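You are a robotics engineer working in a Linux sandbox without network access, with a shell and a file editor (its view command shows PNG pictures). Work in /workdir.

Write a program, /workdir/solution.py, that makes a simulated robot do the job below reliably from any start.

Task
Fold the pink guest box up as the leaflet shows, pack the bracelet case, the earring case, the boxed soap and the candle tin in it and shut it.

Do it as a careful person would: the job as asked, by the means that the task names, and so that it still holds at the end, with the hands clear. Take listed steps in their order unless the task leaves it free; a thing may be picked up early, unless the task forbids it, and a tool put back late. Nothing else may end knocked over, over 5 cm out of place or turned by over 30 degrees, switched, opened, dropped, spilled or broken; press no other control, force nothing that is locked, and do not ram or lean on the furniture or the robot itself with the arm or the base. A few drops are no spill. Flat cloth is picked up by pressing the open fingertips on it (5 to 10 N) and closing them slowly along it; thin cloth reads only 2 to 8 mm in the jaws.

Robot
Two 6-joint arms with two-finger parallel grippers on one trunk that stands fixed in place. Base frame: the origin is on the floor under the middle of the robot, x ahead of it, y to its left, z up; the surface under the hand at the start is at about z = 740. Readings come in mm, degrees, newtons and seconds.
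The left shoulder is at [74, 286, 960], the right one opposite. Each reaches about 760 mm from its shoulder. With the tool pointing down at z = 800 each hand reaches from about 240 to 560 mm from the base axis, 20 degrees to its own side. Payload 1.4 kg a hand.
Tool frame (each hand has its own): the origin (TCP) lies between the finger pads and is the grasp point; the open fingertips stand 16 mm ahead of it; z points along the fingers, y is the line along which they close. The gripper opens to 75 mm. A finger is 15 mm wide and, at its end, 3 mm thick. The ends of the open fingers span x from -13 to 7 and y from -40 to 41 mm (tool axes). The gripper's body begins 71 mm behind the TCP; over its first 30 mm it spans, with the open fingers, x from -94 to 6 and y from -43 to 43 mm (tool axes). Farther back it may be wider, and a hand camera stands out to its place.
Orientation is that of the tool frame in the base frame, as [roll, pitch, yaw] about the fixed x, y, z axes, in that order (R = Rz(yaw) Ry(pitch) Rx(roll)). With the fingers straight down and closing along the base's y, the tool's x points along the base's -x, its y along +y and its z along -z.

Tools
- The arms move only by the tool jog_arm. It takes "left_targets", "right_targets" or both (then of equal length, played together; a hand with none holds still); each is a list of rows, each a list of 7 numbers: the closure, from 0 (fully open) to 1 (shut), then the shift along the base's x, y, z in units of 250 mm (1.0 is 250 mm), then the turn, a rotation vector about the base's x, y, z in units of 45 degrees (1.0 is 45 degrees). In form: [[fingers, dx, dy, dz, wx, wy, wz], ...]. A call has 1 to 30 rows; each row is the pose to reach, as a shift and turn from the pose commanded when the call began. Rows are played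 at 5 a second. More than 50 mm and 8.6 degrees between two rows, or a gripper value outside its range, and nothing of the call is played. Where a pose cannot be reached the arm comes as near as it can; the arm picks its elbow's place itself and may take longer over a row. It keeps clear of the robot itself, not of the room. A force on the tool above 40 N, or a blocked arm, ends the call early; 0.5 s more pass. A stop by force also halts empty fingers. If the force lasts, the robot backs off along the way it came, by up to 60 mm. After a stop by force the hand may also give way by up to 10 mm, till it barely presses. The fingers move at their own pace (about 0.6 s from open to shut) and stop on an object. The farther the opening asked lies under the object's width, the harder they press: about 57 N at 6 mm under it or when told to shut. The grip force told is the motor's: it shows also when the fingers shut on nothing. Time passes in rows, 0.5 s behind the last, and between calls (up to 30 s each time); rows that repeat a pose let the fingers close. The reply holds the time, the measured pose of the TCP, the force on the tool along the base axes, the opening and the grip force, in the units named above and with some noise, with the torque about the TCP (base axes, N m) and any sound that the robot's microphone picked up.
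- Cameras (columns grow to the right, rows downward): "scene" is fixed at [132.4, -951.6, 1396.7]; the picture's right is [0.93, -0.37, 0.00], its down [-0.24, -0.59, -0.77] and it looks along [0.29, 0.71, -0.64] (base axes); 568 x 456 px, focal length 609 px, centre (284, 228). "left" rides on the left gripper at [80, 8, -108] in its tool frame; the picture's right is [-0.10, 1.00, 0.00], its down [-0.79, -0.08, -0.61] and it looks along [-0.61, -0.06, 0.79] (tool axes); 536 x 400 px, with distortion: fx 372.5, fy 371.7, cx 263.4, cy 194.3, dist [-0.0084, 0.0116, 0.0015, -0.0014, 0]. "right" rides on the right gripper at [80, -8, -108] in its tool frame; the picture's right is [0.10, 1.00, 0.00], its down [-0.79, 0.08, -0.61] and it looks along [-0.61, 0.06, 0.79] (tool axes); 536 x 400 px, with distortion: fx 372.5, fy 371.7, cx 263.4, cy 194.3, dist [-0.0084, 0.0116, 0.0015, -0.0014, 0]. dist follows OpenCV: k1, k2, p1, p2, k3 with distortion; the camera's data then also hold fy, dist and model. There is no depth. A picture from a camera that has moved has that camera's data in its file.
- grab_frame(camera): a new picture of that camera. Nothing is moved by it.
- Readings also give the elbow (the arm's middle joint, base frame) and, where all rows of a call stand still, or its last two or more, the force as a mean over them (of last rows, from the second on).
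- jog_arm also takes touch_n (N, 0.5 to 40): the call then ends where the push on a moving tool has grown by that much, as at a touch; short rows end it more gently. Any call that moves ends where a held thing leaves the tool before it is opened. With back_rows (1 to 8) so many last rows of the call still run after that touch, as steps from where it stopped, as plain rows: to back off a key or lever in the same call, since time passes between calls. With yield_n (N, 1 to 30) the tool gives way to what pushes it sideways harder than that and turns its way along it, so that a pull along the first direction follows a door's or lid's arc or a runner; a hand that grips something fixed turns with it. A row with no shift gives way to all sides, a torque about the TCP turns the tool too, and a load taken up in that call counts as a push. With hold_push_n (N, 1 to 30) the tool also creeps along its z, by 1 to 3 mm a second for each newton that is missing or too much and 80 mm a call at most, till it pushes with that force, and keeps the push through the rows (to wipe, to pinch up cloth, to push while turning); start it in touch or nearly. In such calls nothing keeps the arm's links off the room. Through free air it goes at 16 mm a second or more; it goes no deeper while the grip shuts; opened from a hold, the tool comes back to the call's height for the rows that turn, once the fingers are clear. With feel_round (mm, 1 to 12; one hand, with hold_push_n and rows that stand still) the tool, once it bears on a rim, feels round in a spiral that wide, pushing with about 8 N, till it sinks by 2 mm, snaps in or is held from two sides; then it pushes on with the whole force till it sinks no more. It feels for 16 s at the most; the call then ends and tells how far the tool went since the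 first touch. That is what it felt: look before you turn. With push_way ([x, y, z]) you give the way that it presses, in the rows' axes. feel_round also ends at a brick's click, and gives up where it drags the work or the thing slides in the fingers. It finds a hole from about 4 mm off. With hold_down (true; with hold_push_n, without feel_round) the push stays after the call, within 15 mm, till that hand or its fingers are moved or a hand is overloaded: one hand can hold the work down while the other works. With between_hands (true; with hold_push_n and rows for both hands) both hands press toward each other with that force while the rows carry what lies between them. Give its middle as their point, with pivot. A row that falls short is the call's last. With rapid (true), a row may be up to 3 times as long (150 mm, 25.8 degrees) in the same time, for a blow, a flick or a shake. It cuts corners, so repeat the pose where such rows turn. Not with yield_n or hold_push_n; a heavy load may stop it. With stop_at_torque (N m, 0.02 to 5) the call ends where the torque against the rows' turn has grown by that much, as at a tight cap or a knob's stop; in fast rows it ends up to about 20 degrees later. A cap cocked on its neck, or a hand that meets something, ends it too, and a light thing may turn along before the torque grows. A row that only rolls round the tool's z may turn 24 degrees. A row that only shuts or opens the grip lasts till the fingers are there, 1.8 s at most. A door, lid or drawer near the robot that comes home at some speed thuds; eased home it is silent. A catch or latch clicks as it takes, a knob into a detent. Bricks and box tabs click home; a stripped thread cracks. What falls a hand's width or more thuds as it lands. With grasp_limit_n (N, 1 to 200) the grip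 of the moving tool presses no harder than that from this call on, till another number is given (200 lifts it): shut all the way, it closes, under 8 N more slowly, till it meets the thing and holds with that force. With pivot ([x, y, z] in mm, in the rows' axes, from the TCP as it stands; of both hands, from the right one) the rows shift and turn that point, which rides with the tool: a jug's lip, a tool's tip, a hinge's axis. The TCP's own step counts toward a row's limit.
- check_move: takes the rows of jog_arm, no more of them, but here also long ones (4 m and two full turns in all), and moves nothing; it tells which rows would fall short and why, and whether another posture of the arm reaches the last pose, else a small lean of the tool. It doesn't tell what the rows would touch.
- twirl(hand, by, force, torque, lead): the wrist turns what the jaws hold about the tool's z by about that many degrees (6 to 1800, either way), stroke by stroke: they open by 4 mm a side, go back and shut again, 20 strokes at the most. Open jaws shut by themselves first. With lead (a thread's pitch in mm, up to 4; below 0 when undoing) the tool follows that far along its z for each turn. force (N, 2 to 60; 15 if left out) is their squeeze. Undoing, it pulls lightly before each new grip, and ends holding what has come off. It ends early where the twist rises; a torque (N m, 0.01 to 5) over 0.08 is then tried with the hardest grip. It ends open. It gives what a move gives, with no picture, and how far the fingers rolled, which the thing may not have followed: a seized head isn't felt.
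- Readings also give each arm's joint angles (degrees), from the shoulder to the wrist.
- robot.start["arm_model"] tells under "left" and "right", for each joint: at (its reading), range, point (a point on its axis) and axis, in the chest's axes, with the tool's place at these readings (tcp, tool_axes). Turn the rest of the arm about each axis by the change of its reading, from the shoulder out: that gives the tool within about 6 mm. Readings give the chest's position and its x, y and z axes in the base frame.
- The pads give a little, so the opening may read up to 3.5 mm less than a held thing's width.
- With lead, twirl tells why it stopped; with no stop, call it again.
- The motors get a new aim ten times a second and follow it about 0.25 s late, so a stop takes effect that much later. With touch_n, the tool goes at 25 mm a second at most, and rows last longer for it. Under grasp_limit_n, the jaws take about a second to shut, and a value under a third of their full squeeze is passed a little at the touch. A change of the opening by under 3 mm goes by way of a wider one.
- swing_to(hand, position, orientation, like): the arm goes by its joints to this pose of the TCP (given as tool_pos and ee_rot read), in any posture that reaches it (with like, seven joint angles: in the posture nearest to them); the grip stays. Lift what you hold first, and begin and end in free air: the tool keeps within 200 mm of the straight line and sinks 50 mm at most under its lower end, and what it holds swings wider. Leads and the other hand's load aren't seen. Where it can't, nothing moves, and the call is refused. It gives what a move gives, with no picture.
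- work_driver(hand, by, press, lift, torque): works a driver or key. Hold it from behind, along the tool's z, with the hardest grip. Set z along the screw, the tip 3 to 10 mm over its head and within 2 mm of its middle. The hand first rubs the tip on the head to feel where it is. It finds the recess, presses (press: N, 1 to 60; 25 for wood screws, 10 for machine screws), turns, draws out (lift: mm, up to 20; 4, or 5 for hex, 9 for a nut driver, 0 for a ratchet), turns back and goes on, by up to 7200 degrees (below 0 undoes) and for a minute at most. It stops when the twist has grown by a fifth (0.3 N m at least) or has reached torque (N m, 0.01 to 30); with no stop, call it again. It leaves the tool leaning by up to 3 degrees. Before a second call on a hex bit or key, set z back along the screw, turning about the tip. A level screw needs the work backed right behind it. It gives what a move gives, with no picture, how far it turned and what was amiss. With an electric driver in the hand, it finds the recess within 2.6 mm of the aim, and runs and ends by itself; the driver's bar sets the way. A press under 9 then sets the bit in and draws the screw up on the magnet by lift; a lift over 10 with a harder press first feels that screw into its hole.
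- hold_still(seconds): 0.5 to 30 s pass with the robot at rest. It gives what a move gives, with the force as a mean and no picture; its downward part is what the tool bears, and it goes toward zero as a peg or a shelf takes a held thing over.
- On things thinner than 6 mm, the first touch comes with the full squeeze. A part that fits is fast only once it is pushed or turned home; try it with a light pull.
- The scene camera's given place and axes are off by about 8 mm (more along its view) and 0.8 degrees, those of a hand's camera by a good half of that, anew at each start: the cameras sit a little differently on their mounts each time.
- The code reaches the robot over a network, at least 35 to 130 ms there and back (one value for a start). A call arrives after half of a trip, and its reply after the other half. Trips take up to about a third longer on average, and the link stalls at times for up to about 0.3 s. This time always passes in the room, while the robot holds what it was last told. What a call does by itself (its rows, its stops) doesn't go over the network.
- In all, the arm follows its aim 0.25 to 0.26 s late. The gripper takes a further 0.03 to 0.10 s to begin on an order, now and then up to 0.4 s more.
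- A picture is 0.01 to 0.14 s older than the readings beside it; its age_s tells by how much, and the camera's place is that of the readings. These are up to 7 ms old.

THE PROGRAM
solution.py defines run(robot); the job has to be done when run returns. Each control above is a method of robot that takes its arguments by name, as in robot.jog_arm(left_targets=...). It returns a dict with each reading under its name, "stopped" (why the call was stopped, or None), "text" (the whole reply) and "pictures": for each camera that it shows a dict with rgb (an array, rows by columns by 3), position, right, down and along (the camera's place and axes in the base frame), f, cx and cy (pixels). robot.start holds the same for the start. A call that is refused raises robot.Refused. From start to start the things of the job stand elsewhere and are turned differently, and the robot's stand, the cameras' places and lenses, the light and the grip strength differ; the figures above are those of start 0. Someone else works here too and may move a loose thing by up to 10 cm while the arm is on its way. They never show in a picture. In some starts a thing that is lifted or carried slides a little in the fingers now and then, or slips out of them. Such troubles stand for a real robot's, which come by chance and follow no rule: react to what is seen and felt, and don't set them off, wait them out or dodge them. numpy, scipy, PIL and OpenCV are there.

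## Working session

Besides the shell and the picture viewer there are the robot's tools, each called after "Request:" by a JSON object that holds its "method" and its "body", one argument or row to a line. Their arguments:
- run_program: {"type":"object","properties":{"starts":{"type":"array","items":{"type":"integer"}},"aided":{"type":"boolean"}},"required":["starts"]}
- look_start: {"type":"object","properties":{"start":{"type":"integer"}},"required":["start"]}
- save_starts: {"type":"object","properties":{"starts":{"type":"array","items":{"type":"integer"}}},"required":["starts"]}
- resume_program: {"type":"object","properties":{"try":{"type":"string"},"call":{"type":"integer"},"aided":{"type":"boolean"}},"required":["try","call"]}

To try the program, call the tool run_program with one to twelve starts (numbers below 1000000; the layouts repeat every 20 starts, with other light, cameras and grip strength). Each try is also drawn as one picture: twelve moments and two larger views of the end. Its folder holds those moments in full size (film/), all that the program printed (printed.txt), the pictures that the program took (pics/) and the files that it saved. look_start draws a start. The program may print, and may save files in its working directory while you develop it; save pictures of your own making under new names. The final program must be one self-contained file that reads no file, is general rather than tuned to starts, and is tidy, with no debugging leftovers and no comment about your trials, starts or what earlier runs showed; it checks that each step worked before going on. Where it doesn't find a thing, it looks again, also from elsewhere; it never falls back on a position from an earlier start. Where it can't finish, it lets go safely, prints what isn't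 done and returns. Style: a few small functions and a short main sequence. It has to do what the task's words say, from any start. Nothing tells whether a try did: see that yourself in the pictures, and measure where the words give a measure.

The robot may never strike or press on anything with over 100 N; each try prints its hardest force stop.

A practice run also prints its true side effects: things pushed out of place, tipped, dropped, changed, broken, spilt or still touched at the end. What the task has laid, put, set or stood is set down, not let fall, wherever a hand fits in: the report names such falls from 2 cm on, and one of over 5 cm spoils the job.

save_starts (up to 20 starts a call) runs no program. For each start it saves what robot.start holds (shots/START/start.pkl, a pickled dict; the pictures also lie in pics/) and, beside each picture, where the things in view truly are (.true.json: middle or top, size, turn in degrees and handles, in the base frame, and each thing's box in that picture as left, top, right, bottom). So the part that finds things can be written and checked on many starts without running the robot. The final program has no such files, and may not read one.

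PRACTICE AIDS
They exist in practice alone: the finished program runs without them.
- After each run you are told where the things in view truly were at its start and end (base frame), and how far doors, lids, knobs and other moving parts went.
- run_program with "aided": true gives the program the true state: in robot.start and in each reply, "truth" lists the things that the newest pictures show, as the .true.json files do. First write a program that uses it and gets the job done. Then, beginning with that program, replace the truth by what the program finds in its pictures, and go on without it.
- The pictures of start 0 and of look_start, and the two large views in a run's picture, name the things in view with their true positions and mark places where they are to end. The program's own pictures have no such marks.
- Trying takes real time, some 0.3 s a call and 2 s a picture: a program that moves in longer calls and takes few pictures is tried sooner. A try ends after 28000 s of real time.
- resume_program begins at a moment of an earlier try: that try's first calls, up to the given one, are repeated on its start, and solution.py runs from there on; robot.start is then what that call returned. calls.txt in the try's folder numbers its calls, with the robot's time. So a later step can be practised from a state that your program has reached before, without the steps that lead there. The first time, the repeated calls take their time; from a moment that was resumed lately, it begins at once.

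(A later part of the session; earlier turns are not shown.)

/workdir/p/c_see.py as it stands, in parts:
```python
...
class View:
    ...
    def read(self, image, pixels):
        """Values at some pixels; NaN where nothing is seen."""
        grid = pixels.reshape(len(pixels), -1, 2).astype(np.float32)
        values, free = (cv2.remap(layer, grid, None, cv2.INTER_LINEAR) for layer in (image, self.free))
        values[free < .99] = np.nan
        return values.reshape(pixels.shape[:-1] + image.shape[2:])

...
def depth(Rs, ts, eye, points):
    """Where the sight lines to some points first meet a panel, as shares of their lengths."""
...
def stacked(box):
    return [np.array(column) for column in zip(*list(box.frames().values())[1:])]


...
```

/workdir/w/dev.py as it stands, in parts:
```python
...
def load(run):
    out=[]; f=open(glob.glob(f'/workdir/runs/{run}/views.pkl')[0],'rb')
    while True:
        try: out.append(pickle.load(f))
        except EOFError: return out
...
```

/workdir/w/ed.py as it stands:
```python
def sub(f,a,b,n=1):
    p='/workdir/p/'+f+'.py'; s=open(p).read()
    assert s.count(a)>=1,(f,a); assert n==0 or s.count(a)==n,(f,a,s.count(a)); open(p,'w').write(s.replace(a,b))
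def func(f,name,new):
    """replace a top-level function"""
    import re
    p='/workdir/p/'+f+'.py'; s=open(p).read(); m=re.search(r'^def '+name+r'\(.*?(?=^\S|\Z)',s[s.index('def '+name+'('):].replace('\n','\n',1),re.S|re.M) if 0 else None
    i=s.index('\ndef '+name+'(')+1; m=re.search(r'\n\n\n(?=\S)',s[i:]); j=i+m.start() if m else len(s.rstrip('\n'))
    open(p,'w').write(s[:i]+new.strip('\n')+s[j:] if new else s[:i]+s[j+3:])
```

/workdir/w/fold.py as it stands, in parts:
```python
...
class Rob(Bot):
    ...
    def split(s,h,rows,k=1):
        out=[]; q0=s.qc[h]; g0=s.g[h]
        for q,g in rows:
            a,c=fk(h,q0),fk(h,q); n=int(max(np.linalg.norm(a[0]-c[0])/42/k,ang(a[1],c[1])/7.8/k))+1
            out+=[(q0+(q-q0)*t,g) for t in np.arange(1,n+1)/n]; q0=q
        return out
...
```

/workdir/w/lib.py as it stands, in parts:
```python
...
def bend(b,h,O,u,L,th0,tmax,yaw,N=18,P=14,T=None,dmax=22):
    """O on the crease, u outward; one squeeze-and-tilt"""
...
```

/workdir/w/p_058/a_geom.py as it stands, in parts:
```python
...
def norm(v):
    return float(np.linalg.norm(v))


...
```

```bash
cd /workdir; cat p/c_see.py; cat w/dev.py
```

```text
# ---------------------------------------------------------------- pictures

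def fit(misses, prior, spread, start=None, rounds=3):
    """Robust least squares with a prior; the misses come in units of their noise.  Gives values and covariance."""
    x = prior if start is None else start
    for _ in range(rounds):
        r = misses(x)
        J = np.array([misses(x + step) - r for step in np.diag(spread) / 1000]).T * 1000
        trust = 1 / (1 + (r / max(2, 2.5 * np.median(abs(r)))) ** 2)
        covariance = np.linalg.inv(J.T @ (J * trust[:, None]) + np.eye(len(x)))
        x = x - spread * (covariance @ (J.T @ (trust * r) + (x - prior) / spread))
    return x, covariance * np.outer(spread, spread)


def camera_pose(picture):
    u, _, v = np.linalg.svd(np.array([picture[axis] for axis in ('right', 'down', 'along')], float).T)
    return vec(*picture['position']), u @ v


def hand_hulls(width):
    """Corners of the two fingers and of the gripper's body in the tool frame, with a margin."""
    fingers = [[(x, s * (width / 2 + y), z) for xs, ys, z in (((-8, 9), (-3, 5), 18), ((-90, 9), (-3, 34), -71))
                for x in xs for y in ys] for s in (1, -1)]
    return [np.array(hull, float) for hull in fingers + [list(product((-94, 6), (-90, 90), (-66, -100)))]]


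class View:
    """A picture and the pose of its camera in the world."""

    def __init__(self, picture, p, R):
        self.p, self.R, self.picture = p, R, picture
        self.rgb = cv2.GaussianBlur(picture['rgb'].astype(np.float32), (0, 0), .8)
        red, green, blue = np.log(self.rgb + 10).transpose(2, 0, 1)
        self.tone = np.dstack([green, red - green, blue - green])
        washed_out = np.clip((self.rgb[..., 0] - 246) / 7, 0, 1) * np.clip((self.rgb[..., 1] - 190) / 30, 0, 2)
        self.pink = (red - green + np.minimum(blue - green, 0)) * (1 + washed_out)
        self.votes = np.clip((self.pink - .17) * 12, -1, 1)
        self.free = np.ones(red.shape, np.float32)

    def project(self, points, p=None, R=None):
        x, y, z = ((points - (self.p if p is None else p)) @ (self.R if R is None else R)).T
        x, y, picture = x / np.maximum(z, 5), y / np.maximum(z, 5), self.picture
        k1, k2, p1, p2 = picture.get('dist', [0] * 4)[:4]
        r = np.minimum(x * x + y * y, 2)
        k = 1 + k1 * r + k2 * r * r + 2 * (p1 * y + p2 * x)
        return np.array([picture['f'] * (x * k + p2 * r) + picture['cx'],
                         picture.get('fy', picture['f']) * (y * k + p1 * r) + picture['cy']]).T

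    def hide(self, hull):
        hull = hull[(hull - self.p) @ self.R[:, 2] > 15]
        if len(hull):
            cv2.fillConvexPoly(self.free, cv2.convexHull(self.project(hull).astype(np.int32)), 0)

    def read(self, image, pixels):
        """Values at some pixels; NaN where nothing is seen."""
        grid = pixels.reshape(len(pixels), -1, 2).astype(np.float32)
        values, free = (cv2.remap(layer, grid, None, cv2.INTER_LINEAR) for layer in (image, self.free))
        values[free < .99] = np.nan
        return values.reshape(pixels.shape[:-1] + image.shape[2:])

    def cells(self, pixels):
        """The rows and columns of some pixels, and whether something is seen there."""
        inside = np.clip(pixels + .5, 0, vec(*self.free.shape[::-1]) - 1)
        column, row = inside.astype(int).transpose(2, 0, 1)
        return row, column, (inside == pixels + .5).all(2) * self.free[row, column]

    @cached_property
    def lines(self):
        """How near each pixel is to a sharp edge, for three tolerances and twelve directions."""
        gx, gy = (cv2.Sobel(self.tone * np.float32((1, 2, 2)), -1, 1 - k, k) / 8 for k in (0, 1))
        a, b = (cv2.GaussianBlur(part.sum(2), (0, 0), 1) for part in (gx * gx - gy * gy, 2 * gx * gy))
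        angle, steep = np.arctan2(b, a) / 2, np.hypot(a, b) ** .5
        rows, columns = np.indices(steep.shape, np.float32)
        near, far = ([cv2.remap(steep, columns + d * np.cos(angle), rows + d * np.sin(angle), cv2.INTER_LINEAR)
                      for d in (-reach, reach)] for reach in (1, 4))
        sharp = np.maximum(steep - .8 * np.minimum(*far), 0) * (steep >= np.maximum(*near))
        sharp = np.uint8(255 * sharp ** 2 / (sharp ** 2 + .009 ** 2))
        ways = [sharp * (abs(np.sin(angle - np.pi * k / 12)) > .93) for k in range(12)]
        return {size: np.array([cv2.GaussianBlur(cv2.dilate(way, np.ones((size, size))), (0, 0), size / 3) for way in ways])
                for size in (3, 7, 13)}

    def across(self, points, alongs, outs):
        """Pixels of points on edges, and the directions in the picture along and across these edges."""
        pixels = self.project(points)
        along = self.project(points + alongs) - pixels
        along /= np.linalg.norm(along, axis=1, keepdims=True) + 1e-9
        normal = along[:, ::-1] * (1, -1)
        return pixels, along, normal * np.sign(((self.project(points + outs) - pixels) * normal).sum(1, keepdims=True))

    def drops(self, edges, reach):
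        """How steeply the pink ends at steps across each edge."""
        pixels, along, normal = self.across(*edges)
        steps = np.arange(-reach - 3, reach + 3.1, .5)
        line = pixels[:, None] + normal[:, None] * (steps[:, None] + .55)
        pink = sum(self.read(self.pink, line + along[:, None] * shift) for shift in (-2, 0, 2)) / 3
        return pixels, normal, steps[5:-5], -ndimage.gaussian_filter1d(pink, 1.6, order=1, truncate=3)[:, 5:-5] / .03

    def find_edges(self, edges, reach):
        """Which edges are seen within reach of where they are expected, their pixels and their normals."""
        pixels, normal, steps, drop = self.drops(edges, reach)
        peak = np.nan_to_num(np.minimum(drop, 1 + drop / 5) * np.exp(-(steps / reach / 1.3) ** 2))[:, 1:-1].argmax(1) + 1
        before, top, after = (drop[np.arange(len(peak)), peak + k] for k in (-1, 0, 1))
        offset = steps[peak] + np.clip((before - after) / np.minimum(before + after - 2 * top, -1e-6) / 4, -1.5, 1.5)
        found = (top > .6) & np.isfinite(offset)
        return found, (pixels + normal * offset[:, None])[found], normal[found]


# ---------------------------------------------------------------- seeing the box

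def blank_map():
    """The number of the panel at each mm of the flat blank, counted from 1."""
    numbers = np.zeros((800, 800), np.uint8)
    for number, (_, _, _, outline) in enumerate(PANELS.values(), 1):
        cv2.fillPoly(numbers, [np.round(outline[:, 1::-1] + 400).astype(np.int32)], number)
    return numbers


def blank_edges():
    """Points along the outlines of the flat panels: panel, place, directions along and out, is it cut, is it a slot's."""
    rows = []
    for number, outline in [*enumerate(panel[3] for panel in PANELS.values()), *((0, slot) for slot in SLOTS)]:
        for a, b in zip(outline, np.roll(outline, -1, 0)):
            along = (b - a) / norm(b - a)
            for point in np.linspace(a + 3 * along, b - 3 * along, int(norm(b - a) / 5) * (norm(b - a) > 9)):
                x, y, _ = np.round(point + 2.4 * np.cross(along, Z) + 400).astype(int)
                rows.append((number, point, along, np.cross(along, Z), BLANK[x, y] == 0, len(outline) == 2))
    return [np.array(column) for column in zip(*rows)]


SLOTS = [np.array([(30 * s, 85.7, 0), (65 * s, 85.7, 0)]) for s in (1, -1)]
BLANK = blank_map()
EDGES = blank_edges()


def depth(Rs, ts, eye, points):
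    """Where the sight lines to some points first meet a panel, as shares of their lengths."""
    start = np.einsum('kij,ki->kj', Rs, eye - ts)[:, None]
    ways = (points - eye) @ Rs
    shares = (-CARD / 2 - start[..., 2]) / (ways[..., 2] + 1e-9)
    x, y = np.clip(start[..., :2] + ways[..., :2] * shares[..., None] + 400.5, 0, 799).astype(int).transpose(2, 0, 1)
    return np.where((BLANK[x, y] == np.arange(1, len(Rs) + 1)[:, None]) & (shares > 0), shares, np.inf).min(0)


def stacked(box):
    return [np.array(column) for column in zip(*list(box.frames().values())[1:])]


def carried(frames, panel, flat):
    """Where some points of the flat panels have come to."""
    return np.einsum('kij,kj->ki', frames[0][panel], flat) + frames[1][panel]


def box_edges(box, eye, names=PANELS):
    """The edges where pink ends as seen from a place: their panels and flat places, and how they lie in the world."""
    Rs, ts = stacked(box)
    rolled = box.bend['ridge'] > 80
    wanted = np.array([name in names and not (rolled and ('front ear' in name or name == 'inner')) for name in PANELS])
    panel, flat, along, out, cut, slot = (column[wanted[EDGES[0]] & ~(EDGES[5] & rolled)] for column in EDGES)
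    below = ((eye - ts) * Rs[:, :, 2]).sum(1)[panel] < -CARD / 2
    flat = flat - np.outer(below, Z) * CARD
    flat = flat - np.outer(slot, 1.7 * np.ones(3)) * out
    point, along, out, back = (np.einsum('kij,kj->ki', Rs[panel], v) for v in (flat, along, out, np.outer(2 * below - 1, Z)))
    point = point + ts[panel]
    shown = depth(Rs, ts, eye, point) > 1 - 2.5 / np.linalg.norm(point - eye, axis=1)
    beside = np.cross(along, point - eye)
    beside *= np.sign((beside * (out + .2 * back)).sum(1, keepdims=True)) / np.linalg.norm(beside, axis=1, keepdims=True)
    bare = np.isinf(depth(Rs, ts, eye, point + 2.4 * beside)) & np.isinf(depth(Rs, ts, eye, point + 7 * beside))
    keep = shown & (bare | slot | cut & ((out * (eye - point)).sum(1) > .4 * np.linalg.norm(point - eye, axis=1)))
    return panel[keep], flat[keep], (point[keep], along[keep], beside[keep])


def search_blank(views, near, reach, turns):
    """Slides and turns the flat blank to where it best covers the pink in the pictures."""
    steps = np.arange(-reach - 400, reach + 400, 4.)
    grid = np.stack([*np.meshgrid(steps, steps, indexing='ij'), np.zeros((len(steps),) * 2)], -1) + near
    votes = sum(np.nan_to_num(view.read(view.votes, view.project(grid))) for view in views)
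    best = (-np.inf,)
    for yaw in turns:
        shape = ndimage.rotate(BLANK[::4, ::4] > 0, yaw, reshape=False, order=0)
        pattern = 2. * shape - ndimage.binary_dilation(shape, iterations=9)
        scores = cv2.matchTemplate(votes.astype(np.float32), pattern.astype(np.float32), cv2.TM_CCORR)
        best = max(best, (scores.max() / shape.sum(), yaw, np.unravel_index(scores.argmax(), scores.shape)))
    return best[0], near + vec(*best[2], 0) * 4 - (X + Y) * reach, best[1]


def place_camera(view, box, reaches):
    """Corrects a camera's pose by the edges of the flat blank; gives its covariance, or None if they do not fit."""
    p, R, x = view.p, view.R, np.zeros(6)
    for reach in reaches:
        edges = box_edges(box, view.p)[2]
        found, pixels, normals = view.find_edges(edges, reach)
        if found.sum() < 50:
            return None

        def misses(x):
            return ((view.project(edges[0][found], p + x[:3], turn(x[3:]) @ R) - pixels) * normals).sum(1) / max(.3, reach / 16)

        x, covariance = fit(misses, np.zeros(6), vec(30, 30, 30, 4, 4, 4), x)
        view.p, view.R = p + x[:3], turn(x[3:]) @ R
    expected = np.isfinite(view.read(view.pink, view.project(edges[0]))).sum()
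    if (abs(misses(x)) < 4).sum() < .66 * expected: note('   camera', x, expected, (abs(misses(x)) < 4).sum(), np.median(abs(misses(x))).round(2))
    return covariance * 12 if (abs(misses(x)) < 4).sum() > .6 * expected else None


def take(robot, arm):
    """A picture of a hand's camera, with what the hands hide left out."""
    picture = robot.link.grab_frame(camera=arm.name)['pictures'][arm.name]
    p, R = camera_pose(picture)
    R = R @ arm.mount[1].T
    q = arm.angles(p - R @ arm.mount[0], R)[0]
    view = View(picture, *arm.camera(q, arm.travel))
    view.q, view.card = q, arm.card
    p, R = arm.tool(q, arm.travel)
    for hulls in zip(hand_hulls(robot.width(arm)), hand_hulls(robot.width(arm) if arm is robot.holder else arm.aim.width)):
        view.hide(np.vstack(hulls) @ R.T + p)
    B, t = arm.to_world()
    view.hide(TRUNK @ B.T + t)
    for centre, radius in zip(robot.in_world(robot.other(arm)), RADII + 14):
        view.hide(centre + radius * np.array([(cos(a), sin(a), 0) for a in range(0, 360, 45)]) @ view.R.T)
    record(robot, arm, view)
    return view


def viewpoint(arm, target, yaw, tilt, toward, distance):
    """The aim at which a hand's camera has a target in the middle of its free view."""
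    R = down(yaw, tilt, toward)
    return Aim(target - R @ (arm.mount[0] + vec(-sin(25), 0, cos(25)) * distance - TIP), R, 0.)


def in_sight(arm, aim, target):
    """Whether the trunk leaves the view from an aim to a target and its surroundings free."""
    B, t = arm.to_world()
    eye, target = (aim.p + aim.R @ (arm.mount[0] - TIP) - t) @ B, (target - t) @ B
    return np.interp(TRUNK[-1, 2], (target[2], eye[2]), (target[0], eye[0])) > TRUNK[-1, 0] + 45


def find_blank(robot):
    """Makes the flat blank the world frame."""
    for arm in (robot.left, robot.right):
        arm.base, arm.errors = (np.eye(3), BOARD * Z), USUAL_ERRORS
        arm.aim = robot.now(arm)
    arms = sorted((robot.left, robot.right), key=lambda arm: -arm.sign * arm.aim.p[1])
    for ahead, aside in ((300, 190), (360, 110), (280, 330)):
        for arm in arms:
            robot.fly(arm, Aim(vec(ahead, -aside * arm.sign, 215), down(15 * arm.sign), 0.), 0)
            robot.swing(arm, arm.aim)
        views = [take(robot, arm) for arm in arms]
        picture = robot.link.grab_frame(camera='scene')['pictures']['scene']
        p, R = camera_pose(picture)
        views.append(View(picture, p - BOARD * Z, R))
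        views[-1].free[views[-1].rgb.max(2) < 105] = 0
        score, at, yaw = search_blank(views, vec(400, 0, 0), 400, np.arange(-40, 41, 2.))
        note('blank', score, at, yaw)
        if score > .5:
            for arm in arms:
                arm.base = turn(Z * yaw), at + BOARD * Z
                arm.aim = robot.now(arm)
            return
    raise Failed('the blank was not found')


def varied_views(robot, arm):
    """Pictures of the flat blank, each from another posture of the arm."""
    dice = robot.dice
    for yaw in np.linspace(-95, 95, 12) * arm.sign:
        for _ in range(300):
            target = vec(dice.uniform(-110, 110), dice.uniform(-150, 150) - 60 - 70 * arm.sign, 0)
            aim = viewpoint(arm, target, yaw + dice.uniform(-30, 30), *dice.uniform((0, 0, 250), (38, 360, 360)))
            room, balls = arm.survey([aim])
            if aim.p[2] > 75 and room > 20 and in_sight(arm, aim, target) and arm_gap(balls, robot.lying(robot.other(arm))) > 30:
                try:
                    robot.fly(arm, aim, 0)
                except HeldUp:
                    robot.free()
                    continue
                yield take(robot, arm)
                break


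def calibrate(robot, arm):
    """Finds the errors of an arm's readings from pictures of the flat blank."""
    sights, tints = [], []

    def misses(errors):
        poses = [arm.camera(q, travel, errors, weight) for q, travel, weight, *_ in sights]
< truncated 94 characters > axes, scale) in zip(poses, sights)])

    for view in varied_views(robot, arm):
        if len(sights) < 3:
            _, at, yaw = search_blank([view], NONE, 80, np.arange(-8, 9, 2.))
            view.p, view.R = turn(-Z * yaw) @ (view.p - at), turn(-Z * yaw) @ view.R
        covariance = place_camera(view, robot.box, (30, 30, 20, 12, 8, 5, 3, 3))
        if covariance is not None:
            scale = np.linalg.cholesky(np.linalg.inv(covariance + np.diag([.35 ** 2] * 3 + [.09 ** 2] * 3))).T
            sights.append((view.q, arm.travel, arm.weight(view.q), view.p, view.R, scale))
            tints.append(view.tone[view.votes * view.free > .9][::20, 1:])
            arm.errors, _ = fit(misses, USUAL_ERRORS, ERROR_SPREAD, arm.errors, 4)
            arm.aim = robot.now(arm)
    if len(sights) < 6:
        raise Failed(f'the {arm.name} camera does not see the blank well')
    note(arm.name, len(sights), np.array2string(arm.errors, precision=2), np.sqrt((misses(arm.errors).reshape(-1, 6) ** 2).mean(1)))
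    arm.card = np.median(np.vstack(tints), 0)


def look(robot, arm, target, yaw, distance=310):
    """Takes a picture of a target from about this yaw and distance."""
    leans = [(0, 0)] + list(product((15, 30), (0, 90 * arm.sign, 180))) + [(45, 0)]
    aims = [viewpoint(arm, target, yaw + more, *lean, distance - less)
            for less, more, lean in product((0, 40, 80), (0, -25, 25, -50, 50), leans)]
    aims.sort(key=lambda aim: not in_sight(arm, aim, target))
    _, (aim,), _ = robot.choose([(arm, [aim]) for aim in aims if aim.p[2] > 60], robot.things(), enough=12)
    robot.fly(arm, aim)
    return take(robot, arm)


def cover(view, box):
    """How well the box covers the pink in a picture, in pixels."""
    shape = np.zeros(view.pink.shape, np.uint8)
    for R, t, panel in zip(*stacked(box), PANELS.values()):
        corners = view.project((panel[3] - Z * CARD / 2) @ R.T + t)
        cv2.fillPoly(shape, [np.round(corners * 8).astype(np.int32)], 1, shift=3)
    return float((view.votes * view.free)[shape > 0].sum())


def edge_votes(view, box, names, reach=2):
    """For each edge point of some panels, whether the pink ends there: from -1 to 1, and 0 if it is not in sight."""
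    edges = box_edges(box, view.p, names)[2]
    return np.nan_to_num(np.clip(view.drops(edges, reach)[3].max(1) - .8, -.6, 1)) if len(edges[0]) else np.zeros(0)


def search_box(box, views, names, steps):
    """The state of the box that roughly fits some pictures, its place being sought in steps of these lengths."""
    def score(x, moving=()):
        trial = box.varied(x, names)
        return sum(cover(view, trial) / 30 + (edge_votes(view, trial, moving).sum() if moving else 0) for view in views)

    guess = x = box.state(names)
    for step in steps:
        for _ in range(8 * (step > 0)):
            ways = [x] + [x + np.r_[way, np.zeros(len(names))] * step * sign for sign in (1, -1)
                          for way in (X, Y, Z / 4, np.r_[box.way(-1, 0, 0)[:2], .25])]
            x = max(ways, key=score)
            if x is ways[0]:
                break
        for k, name in enumerate(names, 3):
            last = step == steps[-1]
            bends = np.arange(-70 if 'ear' in name else 0, 125, 2.5 if last else 5)
            x = max((np.r_[x[:k], bend, x[k + 1:]] for bend in bends),
                    key=lambda x: score(x, family(name) * last) - abs(x[k] - guess[k]) / 15)
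    return x


def refine_box(box, views, names, rough):
    """Fits the box and the named creases closely to the edges in some pictures."""
    x = prior = np.r_[rough, np.zeros(2 * len(views))]
    for reach in (8, 5, 3, 3):
        sights = []
        for view in views:
            panel, flat, edges = box_edges(box.varied(x, names), view.p)
            found, pixels, normals = view.find_edges(edges, reach)
            sights.append((view, panel[found], flat[found], pixels, normals))

        def misses(x):
            frames = stacked(box.varied(x, names))
            return np.concatenate([((view.project(carried(frames, panel, flat)) + shift - pixels) * normals).sum(1) / .7
                                   for (view, panel, flat, pixels, normals), shift
                                   in zip(sights, x[len(rough):].reshape(-1, 2))] + [[0]])

        x, _ = fit(misses, prior, np.r_[8, 8, 3, [6] * len(names), [.7] * 2 * len(views)], x)
    return box.varied(np.r_[x[:3], np.maximum(x[3:len(rough)], [-90 * ('ear' in name) - 3 for name in names])], names)


def agreement(box, views, names):
    """The share of some panels' edges that the pictures show where they should be."""
    votes = np.concatenate([edge_votes(view, box, names, 3) for view in views])
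    return (votes > 0).sum() / ((votes != 0).sum() + len(names))


def fit_box(box, views, names):
    """Fits the box and the named creases to some pictures, from other guesses too if need be; also gives how well."""
    guesses, best = [(box, (0, 8, 3)), (box, (24, 8, 3))], (None, -1)
    if names:
        bends = (90, -30, -30) if box.bend[names[0]] < 50 else (15, 0, 0)
        guesses.append((box.varied((*box.state(()), *bends), family(names[0])), (8, 3)))
    for guess, steps in guesses:
        fitted = refine_box(guess, views, names, search_box(guess, views, names, steps))
        share, own = agreement(fitted, views, PANELS), agreement(fitted, views, names or PANELS)
        tried(fitted, names, share, own)
        best = max(best, (fitted, share), key=lambda result: result[1])
        if share > .62 and own > .45:
            break
    return best


def outlooks(robot, arm, names):
    """Aims from which a camera could judge the box and the named creases, and the information that each would give."""
    box, dice, found = robot.box, robot.dice, []
    middle, balls = box.rims(names or ['floor']).mean(0), robot.in_world(robot.other(arm))
    nudged = [stacked(box.varied(box.state(names) + step, names)) for step in np.diag([1, 1, .4] + [1.5] * len(names))]
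    for _ in range(400):
        target = (3 * middle + box.at) / 4 + dice.uniform(-80, 80, 3) * (1, 1, 0)
        aim = viewpoint(arm, target, *dice.uniform((-100, 0, 0, 250), (100, 35, 360, 350)))
        if len(found) < 70 and aim.p[2] > 75 and in_sight(arm, aim, target) and arm.solve(aim)[2] > 12:
            eye = aim.p + aim.R @ (arm.mount[0] - TIP)
            panel, flat, (points, _, beside) = box_edges(box, eye)
            x, y, z = ((points - eye) @ aim.R @ arm.mount[1]).T
            free = (abs(x) < .68 * z) & (y > -.49 * z) & (y < np.minimum(1.2 * abs(x) - .25 * z, .28 * z))
            rays = (points - eye) / np.linalg.norm(points - eye, axis=1, keepdims=True)
            free &= (((balls - eye) ** 2).sum(1) - (rays @ (balls - eye).T) ** 2 > (RADII + 14) ** 2).all(1)
            J = np.array([((carried(frames, panel, flat) - points) * beside).sum(1) * free * 100 / z for frames in nudged])
            found.append((aim, J @ J.T))
    return found


def see(robot, arm, *names):
    """Looks where the box is and how the named creases are bent; from more sides while the pictures fit badly."""
    views, known, choices = [], np.eye(3 + len(names)) / 30, outlooks(robot, arm, names)
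    while len(views) < 4 and choices:
        def doubt(choice):
            again = sum(norm(view.p - choice[0].p - choice[0].R @ (arm.mount[0] - TIP)) < 90 for view in views)
            return np.trace(np.linalg.inv(known + choice[1])) * (1 + again + norm(turn_of(choice[0].R @ arm.aim.R.T)) / 200)

        choices.sort(key=doubt)
        _, (aim,), _ = robot.choose([(arm, [aim]) for aim, _ in choices], robot.things(), enough=12)
        known = known + next(told for choice, told in choices if choice is aim)
        robot.fly(arm, aim)
        TAG[0] = f'see {len(views)} ' + ','.join(names)
        views.append(take(robot, arm))
        if len(views) > 1:
            box, share = fit_box(robot.box, views, names)
            seen(robot, box, names, share, known)
            if share > .72 - .08 * len(views):
                robot.box.__dict__ = box.__dict__
                return
    raise Failed('the box does not look as expected')
"""development harness: the parts in p/, with logging against the truth"""
import time,os,sys,pickle,glob,traceback
sys.path.insert(0,'/workdir/w')
for f in sorted(glob.glob(os.environ.get('PDIR','/workdir/p')+'/*.py')): exec(compile(open(f).read(),f,'exec'))
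np.set_printoptions(precision=1,suppress=True,linewidth=200)
LOG=open('log.txt','a') if 'runs' in os.getcwd() else sys.stdout
def note(*a): print(*a,file=LOG,flush=True)
NAMES={'right side':'near side','left side':'far side','right front ear':'near front ear','left front ear':'far front ear','right back ear':'near back ear','left back ear':'far back ear','front wall':'front','wall top':'ridge','inner wall':'inner','back wall':'back','lid':'lid','right lid wing':'near wing','left lid wing':'far wing','lid flap':'flap'}
AB={'near side':'Sn','far side':'Sf','near front ear':'Efn','far front ear':'Eff','near back ear':'Ebn','far back ear':'Ebf','front':'F','ridge':'T','inner':'I','back':'B','lid':'L','near wing':'Wn','far wing':'Wf','flap':'P'}
MEM={}; CALLS=[0]; TAG=['']; DRY='/tmp' in os.getcwd(); BOT=[None]; SHOWN={}
class Spy:
    def __init__(s,r): s.r=r; s.start=r.start; s.Refused=r.Refused; s.fresh=set(); s.take(r.start)
    def take(s,o):
        if o.get('truth'): MEM.update({t['name']:t for t in o['truth']}); s.fresh={t['name'] for t in o['truth']}
        extra=[l for l in o.get('text','').split('\n') if l and not l.startswith(('stops so far','t:','left_','right_','chest','left joints','right joints'))]
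        if extra and o is not s.start and not o.get('pictures'): note('   !',CALLS[0],extra)
        return o
    def __getattr__(s,k):
        def f(**kw):
            CALLS[0]+=1; return s.take(getattr(s.r,k)(**kw))
        return f
def box_truth(M,base,fresh=None):
    B,c=base; t=M['pink guest box']; at=B.T@(vec(*t['centre'])-c); yaw=(t['yaw']-atan2(B[1,0],B[0,0]))%360-180
    return at,yaw,t['tilt'],{v:M['pink guest box '+k]['now'] for k,v in NAMES.items() if 'pink guest box '+k in (M if fresh is None else fresh)}
def item_truth(M,base,name):
    B,c=base; t=M[name]; return B.T@(vec(*t['centre'])-c),turn(Z*(t['yaw']-atan2(B[1,0],B[0,0]))),t['tilt']
def true_box(robot): return box_truth(MEM,robot.true_base,robot.link.fresh)
def tell(robot,tag='',arm=None):
    if DRY: return
    s=''
    if arm: n=robot.now(arm); s=f"| {arm.name[0]} {n.p.round(0)} off {(n.p-arm.aim.p).round(0)} w {n.width:.0f} g {robot.reading[arm.name+'_finger_force']:.0f} f {vec(*robot.reading[arm.name+'_ft_force']).round(0)}"
    if 'pink guest box' not in MEM or not hasattr(robot,'true_base'): return note(CALLS[0],tag,s)
    at,yaw,tilt,b=true_box(robot)
    new={k:v for k,v in b.items() if abs(v-SHOWN.get(k,0))>FINE[0]}; SHOWN.update(new)
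    note(CALLS[0],tag,at[:2].round(0),f'{yaw:.0f}',tilt or '',' '.join(f'{AB[k]}={v:.0f}' for k,v in new.items()),s)
def spotted(it,at,R,how,*scores):
    r=BOT[0]; s=''
    if it.name in MEM and hasattr(r,'true_base'):
        a,T,tilt=item_truth(MEM,r.true_base,it.name); s=f"err {at-a} {(heading(R)-heading(T)+it.period/2)%it.period-it.period/2:.0f} tilt {np.degrees(np.arccos(R[2,2])):.0f}/{tilt}"+' (old)'*(it.name not in r.link.fresh)
    note('   ',how,it.name[:8],at.round(0),*(f'{v:.2f}' for v in scores),s)
def seen(robot,box,names,share,known):
    s=' '.join(f'{AB[n]}={box.bend[n]:.0f}' for n in names); head=f'{CALLS[0]} see {box.at[:2].round(0)} {box.yaw:.1f} q{share:.2f}'
    if 'pink guest box' in MEM:
        at,yaw,tilt,b=box_truth(MEM,robot.true_base)
        if b.get('ridge',0)<60: b['inner']=b.get('inner',0)+b.get('ridge',0)
        s=f'err {(box.at-at)[:2]} {box.yaw-yaw:.1f} '+' '.join(f'{AB[n]}={box.bend[n]:.0f}/{b.get(n,np.nan):.0f}' for n in names)
    note(head,s,'own',' '.join(f'{t[1]:.2f}/{t[2]:.2f}' for t in TRIED)); TRIED.clear()
TRIED=[]
def tried(box,names,share,own): TRIED.append((box.state(names),share,own))
def roomy(arm,room,enough):
    if room<min(enough,12)-3.5: note('room',arm and arm.name,round(room,2))
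def snap(robot,cam='scene'):
    if not DRY and SNAP: robot.link.grab_frame(camera=cam)
SNAP=False; FINE=[1.5]
def keep(robot,tag='end'):
    note('KEPT',tag,CALLS[0],robot.reading['t'],'cpu',round(time.process_time()))
    if not DRY: pickle.dump((CALLS[0],dict(MEM),robot.box.__dict__,[i.__dict__ for i in robot.items],getattr(robot,'true_base',None),[{**a.__dict__,'aim':a.aim and tuple(a.aim)} for a in (robot.left,robot.right)]),open(f'state_{tag}.pkl','wb'))
def restore(link,run,tag):
    link=Spy(link)
    if 'left_tool_pos' not in link.start: link.start=link.hold_still(seconds=.5)
    robot=BOT[0]=Robot(link)
    n,m,b,items,robot.true_base,arms=pickle.load(open(glob.glob(f'/workdir/runs/{run}*/state_{tag}.pkl')[0],'rb')); CALLS[0]=n; robot.box.__dict__.update(b)
    for k,v in m.items(): MEM.setdefault(k,v)
    for a,d in zip((robot.left,robot.right),arms): a.__dict__.update(d); a.aim=Aim(*a.aim)
    for a,d in zip(robot.items,items): a.at,a.R=d['at'],d['R']
    return robot
def record(robot,arm,view):
    if DRY: return
    e=dict(call=CALLS[0],arm=arm.name,tag=TAG[0],p=view.p,R=view.R,q=view.q,travel=arm.travel,free=np.packbits(view.free>0),pic={k:v for k,v in view.picture.items() if k!='rgb'},png=cv2.imencode('.png',view.picture['rgb'])[1],
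      truth={k:MEM[k] for k in MEM},fresh=set(robot.link.fresh),true_base=getattr(robot,'true_base',None),box=(robot.box.at.copy(),robot.box.yaw,dict(robot.box.bend)),items=[(i.at,i.R) for i in robot.items],card=arm.card,hand=tuple(robot.now(arm)))
    pickle.dump(e,open('views.pkl','ab'))
def load(run):
    out=[]; f=open(glob.glob(f'/workdir/runs/{run}/views.pkl')[0],'rb')
    while True:
        try: out.append(pickle.load(f))
        except EOFError: return out
def view_of(e):
    v=View({**e['pic'],'rgb':cv2.imdecode(e['png'],1)},e['p'],e['R']); v.free=np.unpackbits(e['free'])[:v.free.size].reshape(v.free.shape).astype(np.float32); v.card=e.get('card'); return v
def set_true_base(r):
    if not MEM: return
    c=vec(*MEM['pink guest box']['centre']); c[2]=752; a=[]
    for n,y in [('lid',-144.7),('lid flap',-318),('front wall',91.6),('inner wall',151.3),('wall top',144.6)]:
        if 'pink guest box '+n in MEM: a.append((y,MEM['pink guest box '+n]['pivot'][0]-c[0]))
    a=np.array(a); yaw=np.degrees(-(a[:,0]@a[:,1])/(a[:,0]@a[:,0])); r.true_base=turn(Z*yaw),c; note('TRUE base',c,round(yaw,1))
def go(r,first=0,last=99):
    for what,step in STEPS[first:last]:
        trouble=attempt(r,step)
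        if trouble:
            note('FAILED',what,repr(trouble),[f.name for f in traceback.extract_tb(trouble.__traceback__)]); tell(r,'end'); keep(r,'failed')
            with suppress(Failed): r.free()
            return False
    note('DONE'); return True
def begin(link):
    BOT[0]=Robot(Spy(link)); return BOT[0]
```

```bash
cd /workdir; cat w/t43.py; cat w/ov.py; cat w/ed.py; ls runs | tail -14; cat p/d_pack.py
```

```text
"""replay see fits: t43.py OUT RUN..."""
import sys,os; os.makedirs('/tmp/x',exist_ok=True); os.chdir('/tmp/x'); sys.path.insert(0,'/workdir/w')
from dev import *
out=[]
for run in sys.argv[2:]:
    groups=[]
    for e in load(run):
        if e['tag'].startswith('see 0') and (not groups or groups[-1][-1]['tag']!=e['tag']): groups.append([])
        if e['tag'].startswith('see'): groups[-1].append(e)
    for g in groups:
        names=[n for n in g[0]['tag'][6:].split(',') if n]; box=Box(); box.at,box.yaw,box.bend=g[0]['box']
        if len(g)<2 or 'pink guest box' not in g[-1]['truth']: continue
        views=[view_of(e) for e in g[:2]]
        at,yaw,tilt,b=box_truth(g[-1]['truth'],g[-1]['true_base'])
        if b.get('ridge',0)<60: b['inner']=b.get('inner',0)+b.get('ridge',0)
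        TRIED.clear(); t0=time.process_time(); fitted,share=fit_box(box,views,names)
        true=vec(*at[:2],yaw,*[b.get(n,np.nan) for n in names])
        out.append((run,g[0]['call'],names,share,fitted.state(names)-true,true,list(TRIED)))
        print(run[-3:],g[0]['call'],[AB[n] for n in names],f'{share:.2f}',fitted.state(names)-true,true[3:].round(0),' '.join(f'{t[1]:.2f}/{t[2]:.2f}' for t in TRIED),round(time.process_time()-t0,1),flush=True)
pickle.dump(out,open(sys.argv[1],'wb'))
"""ov.py RUN:call,call ... : views with the true box drawn"""
import sys,os; os.makedirs('/tmp/x',exist_ok=True); os.chdir('/tmp/x'); sys.path.insert(0,'/workdir/w')
from dev import *
from mont import mont
ims=[];labs=[]
for arg in sys.argv[1:]:
  run,calls=arg.split(':'); calls=list(map(int,calls.split(',')))
  for e in load(run):
    if any(c<=e['call']<=c+2 for c in calls):
        v=view_of(e); im=v.picture['rgb'].copy(); box=Box(); box.at,box.yaw,b=e['box']; box.bend.update(b)
        if 'pink guest box' in e['truth']:
            box.at,box.yaw,tilt,b=box_truth(e['truth'],e['true_base']); box.bend.update(b); box.at[2]=0
        panel,flat,edges=box_edges(box,v.p); vo=edge_votes(v,box,PANELS,3)
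        for (x,y),k in zip(v.project(edges[0]),vo):
            if abs(x)<2000 and abs(y)<2000: cv2.circle(im,(int(x),int(y)),1,(0,255,0) if k>0 else (0,0,255) if k<0 else (90,90,90),-1)
        ims+=[im]; labs+=[f"{run[-3:]} {e['call']} {e['arm'][0]} {e['tag']} {(vo>0).sum()}/{(vo!=0).sum()}"]
mont(ims[:12],cols=3,scale=.7,labels=labs)
def sub(f,a,b,n=1):
    p='/workdir/p/'+f+'.py'; s=open(p).read()
    assert s.count(a)>=1,(f,a); assert n==0 or s.count(a)==n,(f,a,s.count(a)); open(p,'w').write(s.replace(a,b))
def func(f,name,new):
    """replace a top-level function"""
    import re
    p='/workdir/p/'+f+'.py'; s=open(p).read(); m=re.search(r'^def '+name+r'\(.*?(?=^\S|\Z)',s[s.index('def '+name+'('):].replace('\n','\n',1),re.S|re.M) if 0 else None
    i=s.index('\ndef '+name+'(')+1; m=re.search(r'\n\n\n(?=\S)',s[i:]); j=i+m.start() if m else len(s.rstrip('\n'))
    open(p,'w').write(s[:i]+new.strip('\n')+s[j:] if new else s[:i]+s[j+3:])
056_start127
057_start132
058_start141
058_start142
058_start143
058_start144
058_start147
058_start148
058_start151
058_start152
058_start153
058_start154
058_start155
058_start159
# ---------------------------------------------------------------- moving the items

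def grip_aim(item, at, yaw, spin, lean, clearance):
    """The jaws across an item that lies so, the hand leaning about their closing line."""
    across = item.size[0 if spin % 180 == 90 else 1]
    return Aim(at - 4.5 * Z, down(yaw + spin, lean, yaw + spin), min(OPEN, across + clearance))


def carry_plans(robot, item, goals, leans, skews):
    """Ways to pick an item up and set it down at one of the goals, given as (middle, yaw)."""
    spins = range(0, 360, 30 if item.round else 180 if item.size[0] > OPEN else 90)
    arms, things, plans = {robot.nearer(item.at + Y * d): 0 for d in (0, -120, 120)}, robot.things(but=item), []
    for skew, lean, spin, arm in product(skews, leans, spins, arms):
        pick = grip_aim(item, item.at, heading(item.R) + skew, spin, lean, 24 + abs(skew))
        fresh = all(norm(turn_of(pick.R @ R.T)) > 28 for R in item.missed[-2:])
        if fresh and len(plans) < 300 and arm.survey([pick, raised(pick, pick.p[2] + 30)], things)[0] > -8:
            puts = [grip_aim(item, at, yaw, again, lean, 8 + abs(skew)) for (at, yaw), again in product(goals, spins)
                    if item.period < 180 or (again - spin) % 180 == 0]
            plans += [(arm, [pick, raised(put, 80), put]) for put in puts]
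    return plans


def grips(robot, arm, item):
    return robot.width(arm) > item.size[1] - 8


def pick_up(robot, arm, item, pick):
    """Looks again from just above the item and grasps it; False if it was not there."""
    robot.fly(arm, robot.highest(arm, pick._replace(p=pick.p + 20 * Z - 14 * pick.R[:, 2], width=OPEN), pick.p[2] + 64))
    at, yaw, TAG[0] = item.at, heading(item.R), 'pick ' + item.name
    if not fit_item(item, take(robot, arm)) or norm(item.at - at) > 25:
        return False
    pick = pick._replace(p=pick.p + item.at - at, R=turn(Z * (heading(item.R) - yaw) * (not item.round)) @ pick.R)
    robot.move(arm, pick._replace(p=pick.p + 26 * Z))
    pick = pick._replace(p=pick.p + robot.home_in(arm))
    robot.move(arm, pick._replace(rows=4), pick._replace(rows=1))
    tell(robot, 'at', arm)
    if robot.now(arm).p[2] < item.at[2] + 4:
        robot.shut(arm, 30)
        tell(robot, 'shut', arm)
        if grips(robot, arm, item):
            hand = robot.now(arm)
            item.seat, item.at, robot.holder = (hand.R.T @ (item.at - hand.p), hand.R.T @ item.R), None, arm
            item.missed = []
            return True
    item.missed.append(pick.R)
    robot.move(arm, pick._replace(rows=3), pick._replace(p=pick.p + 30 * Z))
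    return False


def follow(item, hand):
    item.at, item.R = hand.p + hand.R @ item.seat[0], hand.R @ item.seat[1]


def put_down(robot, arm, item, put):
    """Carries the item, sees how it sits in the jaws and sets it down; False if it is then not seen there."""
    held = put._replace(width=0.)
    robot.fly(arm, robot.highest(arm, held, max(held.p[2] + 25, robot.clearance(held.p, held.p) - 10)))
    if not grips(robot, arm, item):
        raise HeldUp(f'the {item.name} slipped out')
    hand, TAG[0] = robot.now(arm), 'held ' + item.name
    follow(item, hand)
    fit_item(item, take(robot, arm), (8, 8, 7, 6, 6, 6))
    item.seat, item.at = (hand.R.T @ (item.at - hand.p), hand.R.T @ item.R), None
    note('   seat', item.seat[0])
    held = held._replace(p=put.p + 4.5 * Z - held.R @ item.seat[0])
    robot.move(arm, held._replace(p=held.p + 30 * Z))
    held = held._replace(p=held.p + robot.home_in(arm))
    robot.move(arm, held._replace(p=held.p + 8 * Z), held._replace(force=-4 * Z, rows=4))
    tell(robot, 'down', arm)
    follow(item, robot.now(arm))
    item.R, robot.holder, put = turn(Z * heading(item.R)), None, held._replace(width=put.width)
    robot.move(arm, put._replace(rows=3), put._replace(rows=1), raised(put, 70))
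    robot.move(arm, raised(put, 70)._replace(width=OPEN, rows=2))
    TAG[0] = 'put ' + item.name
    return fit_item(item, take(robot, arm))


def shift_item(robot, item, goals, leans, skews=(0,), least=-8):
    """Tries to pick an item up and set it down at one of the goals; ends knowing where it then is."""
    plans = carry_plans(robot, item, goals, leans, skews)
    arm, (pick, _, put), _ = robot.choose(plans, robot.things(but=item), least=least, enough=9)
    try:
        if pick_up(robot, arm, item, pick) and put_down(robot, arm, item, put):
            return
    except HeldUp:
        item.at = robot.now(arm).p
        robot.wait(1)
        robot.holder = robot.holder if grips(robot, arm, item) else None
        robot.free()
        if robot.holder:
            put_down(robot, arm, item, pick)
    find_again(robot, item, item.at)


def free_places(robot, item, zone):
    """Level places for an item, clear of a zone and of the other items, the best first."""
    others, places, handy = robot.things(False, item), [], robot.box.at[0] - robot.in_base(robot.nearer(item.at))[0] + 390
    for x, y, yaw in product(range(-120, 121, 20), range(240, 500, 20), (0, 90)[:1 + (item.size[0] > item.size[1])]):
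        at = vec(x, y if robot.nearer(item.at) is robot.left else -60 - y, 0)
        outline = item.outline(16) @ turn(Z * yaw).T + at
        on_board = (abs(outline[:, :2] - (0, -22)) < (150, 435)).all(1)
        if on_board.all() or abs(outline[:, 1] + 22).min() > 448:
            room = min(distance(outline, zone) - 10, 2 * (distance(outline, others) - 25), 70)
            if room > 0:
                level = -CARD if on_board.all() else -12
                cost = .1 * abs(y) + .6 * max(abs(x - handy) - 50, 0) - room - 2 * level
                places.append((cost, at + Z * (level + item.size[2] / 2), yaw))
    return [place[1:] for place in sorted(places, key=lambda place: place[0])[:12]]


def set_aside(robot, item, zone):
    shift_item(robot, item, free_places(robot, item, zone), (0, 15, -15, 30, -30, 38, 44), (0, 15, -15, 28, -28))


def clear(robot, zone):
    """Moves the items out of a zone, given as points."""
    for item, _ in product(robot.items, range(4)):
        if distance(item.rim(), zone) < 9 and not is_packed(robot.box, item):
            note('in the way', item.name)
            set_aside(robot, item, np.vstack([zone, robot.box.rims()]))


def is_packed(box, item):
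    """Whether an item lies low in the box and leaves room for the lid's wings and flap."""
    x, y, z = ((item.rim() - box.at) @ turn(Z * box.yaw)).T
    return abs(x).max() < 78 and -90 < y.min() and y.max() < 78 and z.max() < 51


def pack(robot, item):
    """Puts an item in its place in the box, by way of a handier place if it has to be gripped anew."""
    box, least = robot.box, 3
    goal = box.place(*item.place, item.size[2] / 2)
    for tries in range(9):
        if is_packed(box, item) and norm(item.at - goal) < 8 + 4 * tries:
            return
        try:
            shift_item(robot, item, [(goal, box.yaw)], (0, 12, 24, -12, -24), least=least)
        except NoRoom:
            if is_packed(box, item):
                return
            least, item.missed = least - 3, []
            if norm(item.at - goal) > 150:
                set_aside(robot, item, box.rims())
    raise Failed(f'the {item.name} is not in its place')
```

```bash
cd /workdir; cp -r p w/p_058b; (python w/t43.py /tmp/x/base_a.pkl 058_start141 058_start142 058_start143 058_start144 058_start147 058_start148 > /tmp/x/base_a.txt 2>&1 &) ; time python w/t43.py /tmp/x/base_b.pkl 058_start151 058_start152 058_start153 058_start154 058_start155 058_start159 > /tmp/x/base_b.txt 2>&1; sleep 20; cat > w/t43s.py <<'E'
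"""summary of t43 outputs"""
import sys,pickle,numpy as np
np.set_printoptions(precision=0,suppress=True,linewidth=200)
rows=[r for f in sys.argv[1:] for r in pickle.load(open(f,'rb'))]
bad=0
for run,call,names,share,err,true,tr in rows:
    e=np.nan_to_num(err)
    if abs(e[:2]).max()>4 or abs(e[2])>1.5 or (len(e)>3 and max(abs(x)/(2.5 if 'ear' in n else 1) for x,n in zip(e[3:],names))>5):
        bad+=1; print(run[-3:],call,','.join(n[0]+n.split()[-1][:3] for n in names),f'{share:.2f}',e,true[3:])
print(bad,'of',len(rows),'mean share',np.mean([r[3] for r in rows]).round(3),'low',sum(r[3]<.56 for r in rows))
E
python w/t43s.py /tmp/x/base_a.pkl /tmp/x/base_b.pkl
```

```text
real	8m3.594s
user	7m53.325s
sys	0m0.882s
Traceback (most recent call last):
  File "/workdir/w/t43s.py", line 4, in <module>
    rows=[r for f in sys.argv[1:] for r in pickle.load(open(f,'rb'))]
                                                       ~~~~^^^^^^^^
FileNotFoundError: [Errno 2] No such file or directory: '/tmp/x/base_a.pkl'
```

```bash
cd /workdir; sleep 45; python w/t43s.py /tmp/x/base_a.pkl /tmp/x/base_b.pkl
```

```text
Traceback (most recent call last):
  File "/workdir/w/t43s.py", line 4, in <module>
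    rows=[r for f in sys.argv[1:] for r in pickle.load(open(f,'rb'))]
                                                       ~~~~^^^^^^^^
FileNotFoundError: [Errno 2] No such file or directory: '/tmp/x/base_a.pkl'
```

```bash
cd /workdir; tail -3 /tmp/x/base_a.txt; pgrep -af t43; python w/t43s.py /tmp/x/base_b.pkl
```

```text
147 288 ['F', 'I'] 0.75 [  1.2  -0.8   0.7  -0.4 -42.9] [50. 87.] 0.75/0.63 2.0
147 320 ['F', 'I'] 0.75 [  0.5   0.4   0.2  -1.7 -41.8] [ 52. 117.] 0.75/0.86 2.0
147 324 ['F', 'I'] 0.79 [  0.5   0.1   0.3  -0.6 -43.7] [ 52. 117.] 0.79/0.78 1.9
152 328 fwin 0.74 [11.  1. -2.  2.] [96.]
153 373 nwin 0.94 [  0.   0.  -0. -24.] [94.]
154 274 ffro,iinn 0.67 [  1.   3.   0.   0. -45.] [50. 86.]
154 278 ffro,iinn 0.55 [  1.   2.   0.   2. -47.] [50. 86.]
155 307 fsid,nsid 0.65 [ 6.  1. -1.  4.  8.] [90. 90.]
159 432 nwin 0.61 [-2.  4. -0.  2.] [18.]
6 of 169 mean share 0.792 low 3
```

```bash
cd /workdir; python - <<'E'
import sys; sys.path.insert(0,'/workdir/w')
from ed import *
func('c_see','box_edges','''
def box_edges(box, eye, names=PANELS):
    """The edges where pink ends as seen from a place: their panels and flat places, and how they lie in the world.

    The directions across them are shorter where more card lies behind, and an edge is hard to see."""
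    Rs, ts = stacked(box)
    rolled = box.bend['ridge'] > 80
    wanted = np.array([name in names and not (rolled and ('front ear' in name or name == 'inner')) for name in PANELS])
    panel, flat, along, out, cut, slot = (column[wanted[EDGES[0]] & ~(EDGES[5] & rolled)] for column in EDGES)
    over = ((eye - ts) * Rs[:, :, 2]).sum(1)[panel] + CARD / 2
    flat = flat - np.outer(over < 0, Z) * CARD - 1.7 * slot[:, None] * out
    point, along, out, back = (np.einsum('kij,kj->ki', Rs[panel], v) for v in (flat, along, out, np.outer(-np.sign(over), Z)))
    point = point + ts[panel]
    far = np.linalg.norm(point - eye, axis=1)
    shown = (depth(Rs, ts, eye, point) > 1 - 2.5 / far) & (cut | (abs(over) > .13 * far))
    beside = np.cross(along, point - eye)
    beside *= np.sign((beside * (out + .2 * back)).sum(1, keepdims=True)) / np.linalg.norm(beside, axis=1, keepdims=True)
    bare = np.isinf(depth(Rs, ts, eye, point + 2.4 * beside)) & np.isinf(depth(Rs, ts, eye, point + 7 * beside))
    keep = shown & (bare | slot | cut & ((out * (eye - point)).sum(1) > .4 * far))
    return panel[keep], flat[keep], (point[keep], along[keep], (beside * np.where(bare, 1, .3)[:, None])[keep])
''')
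sub('c_see',"abs(x[k] - guess[k]) / 15)","abs(x[k] - guess[k]) / 6)")
s=open('w/t43.py').read()
s=s.replace("for run in sys.argv[2:]:\n","for run in sys.argv[2:]:\n    run,_,calls=run.partition(':'); calls=[int(c) for c in calls.split(',') if c]\n")
s=s.replace("        if len(g)<2 or","        if calls and not any(abs(g[0]['call']-c)<3 for c in calls): continue\n        if len(g)<2 or")
open('w/t43.py','w').write(s)
E
sleep 100; python w/t43s.py /tmp/x/base_a.pkl
```

```text
Traceback (most recent call last):
  File "/workdir/w/t43s.py", line 4, in <module>
    rows=[r for f in sys.argv[1:] for r in pickle.load(open(f,'rb'))]
                                                       ~~~~^^^^^^^^
FileNotFoundError: [Errno 2] No such file or directory: '/tmp/x/base_a.pkl'
```

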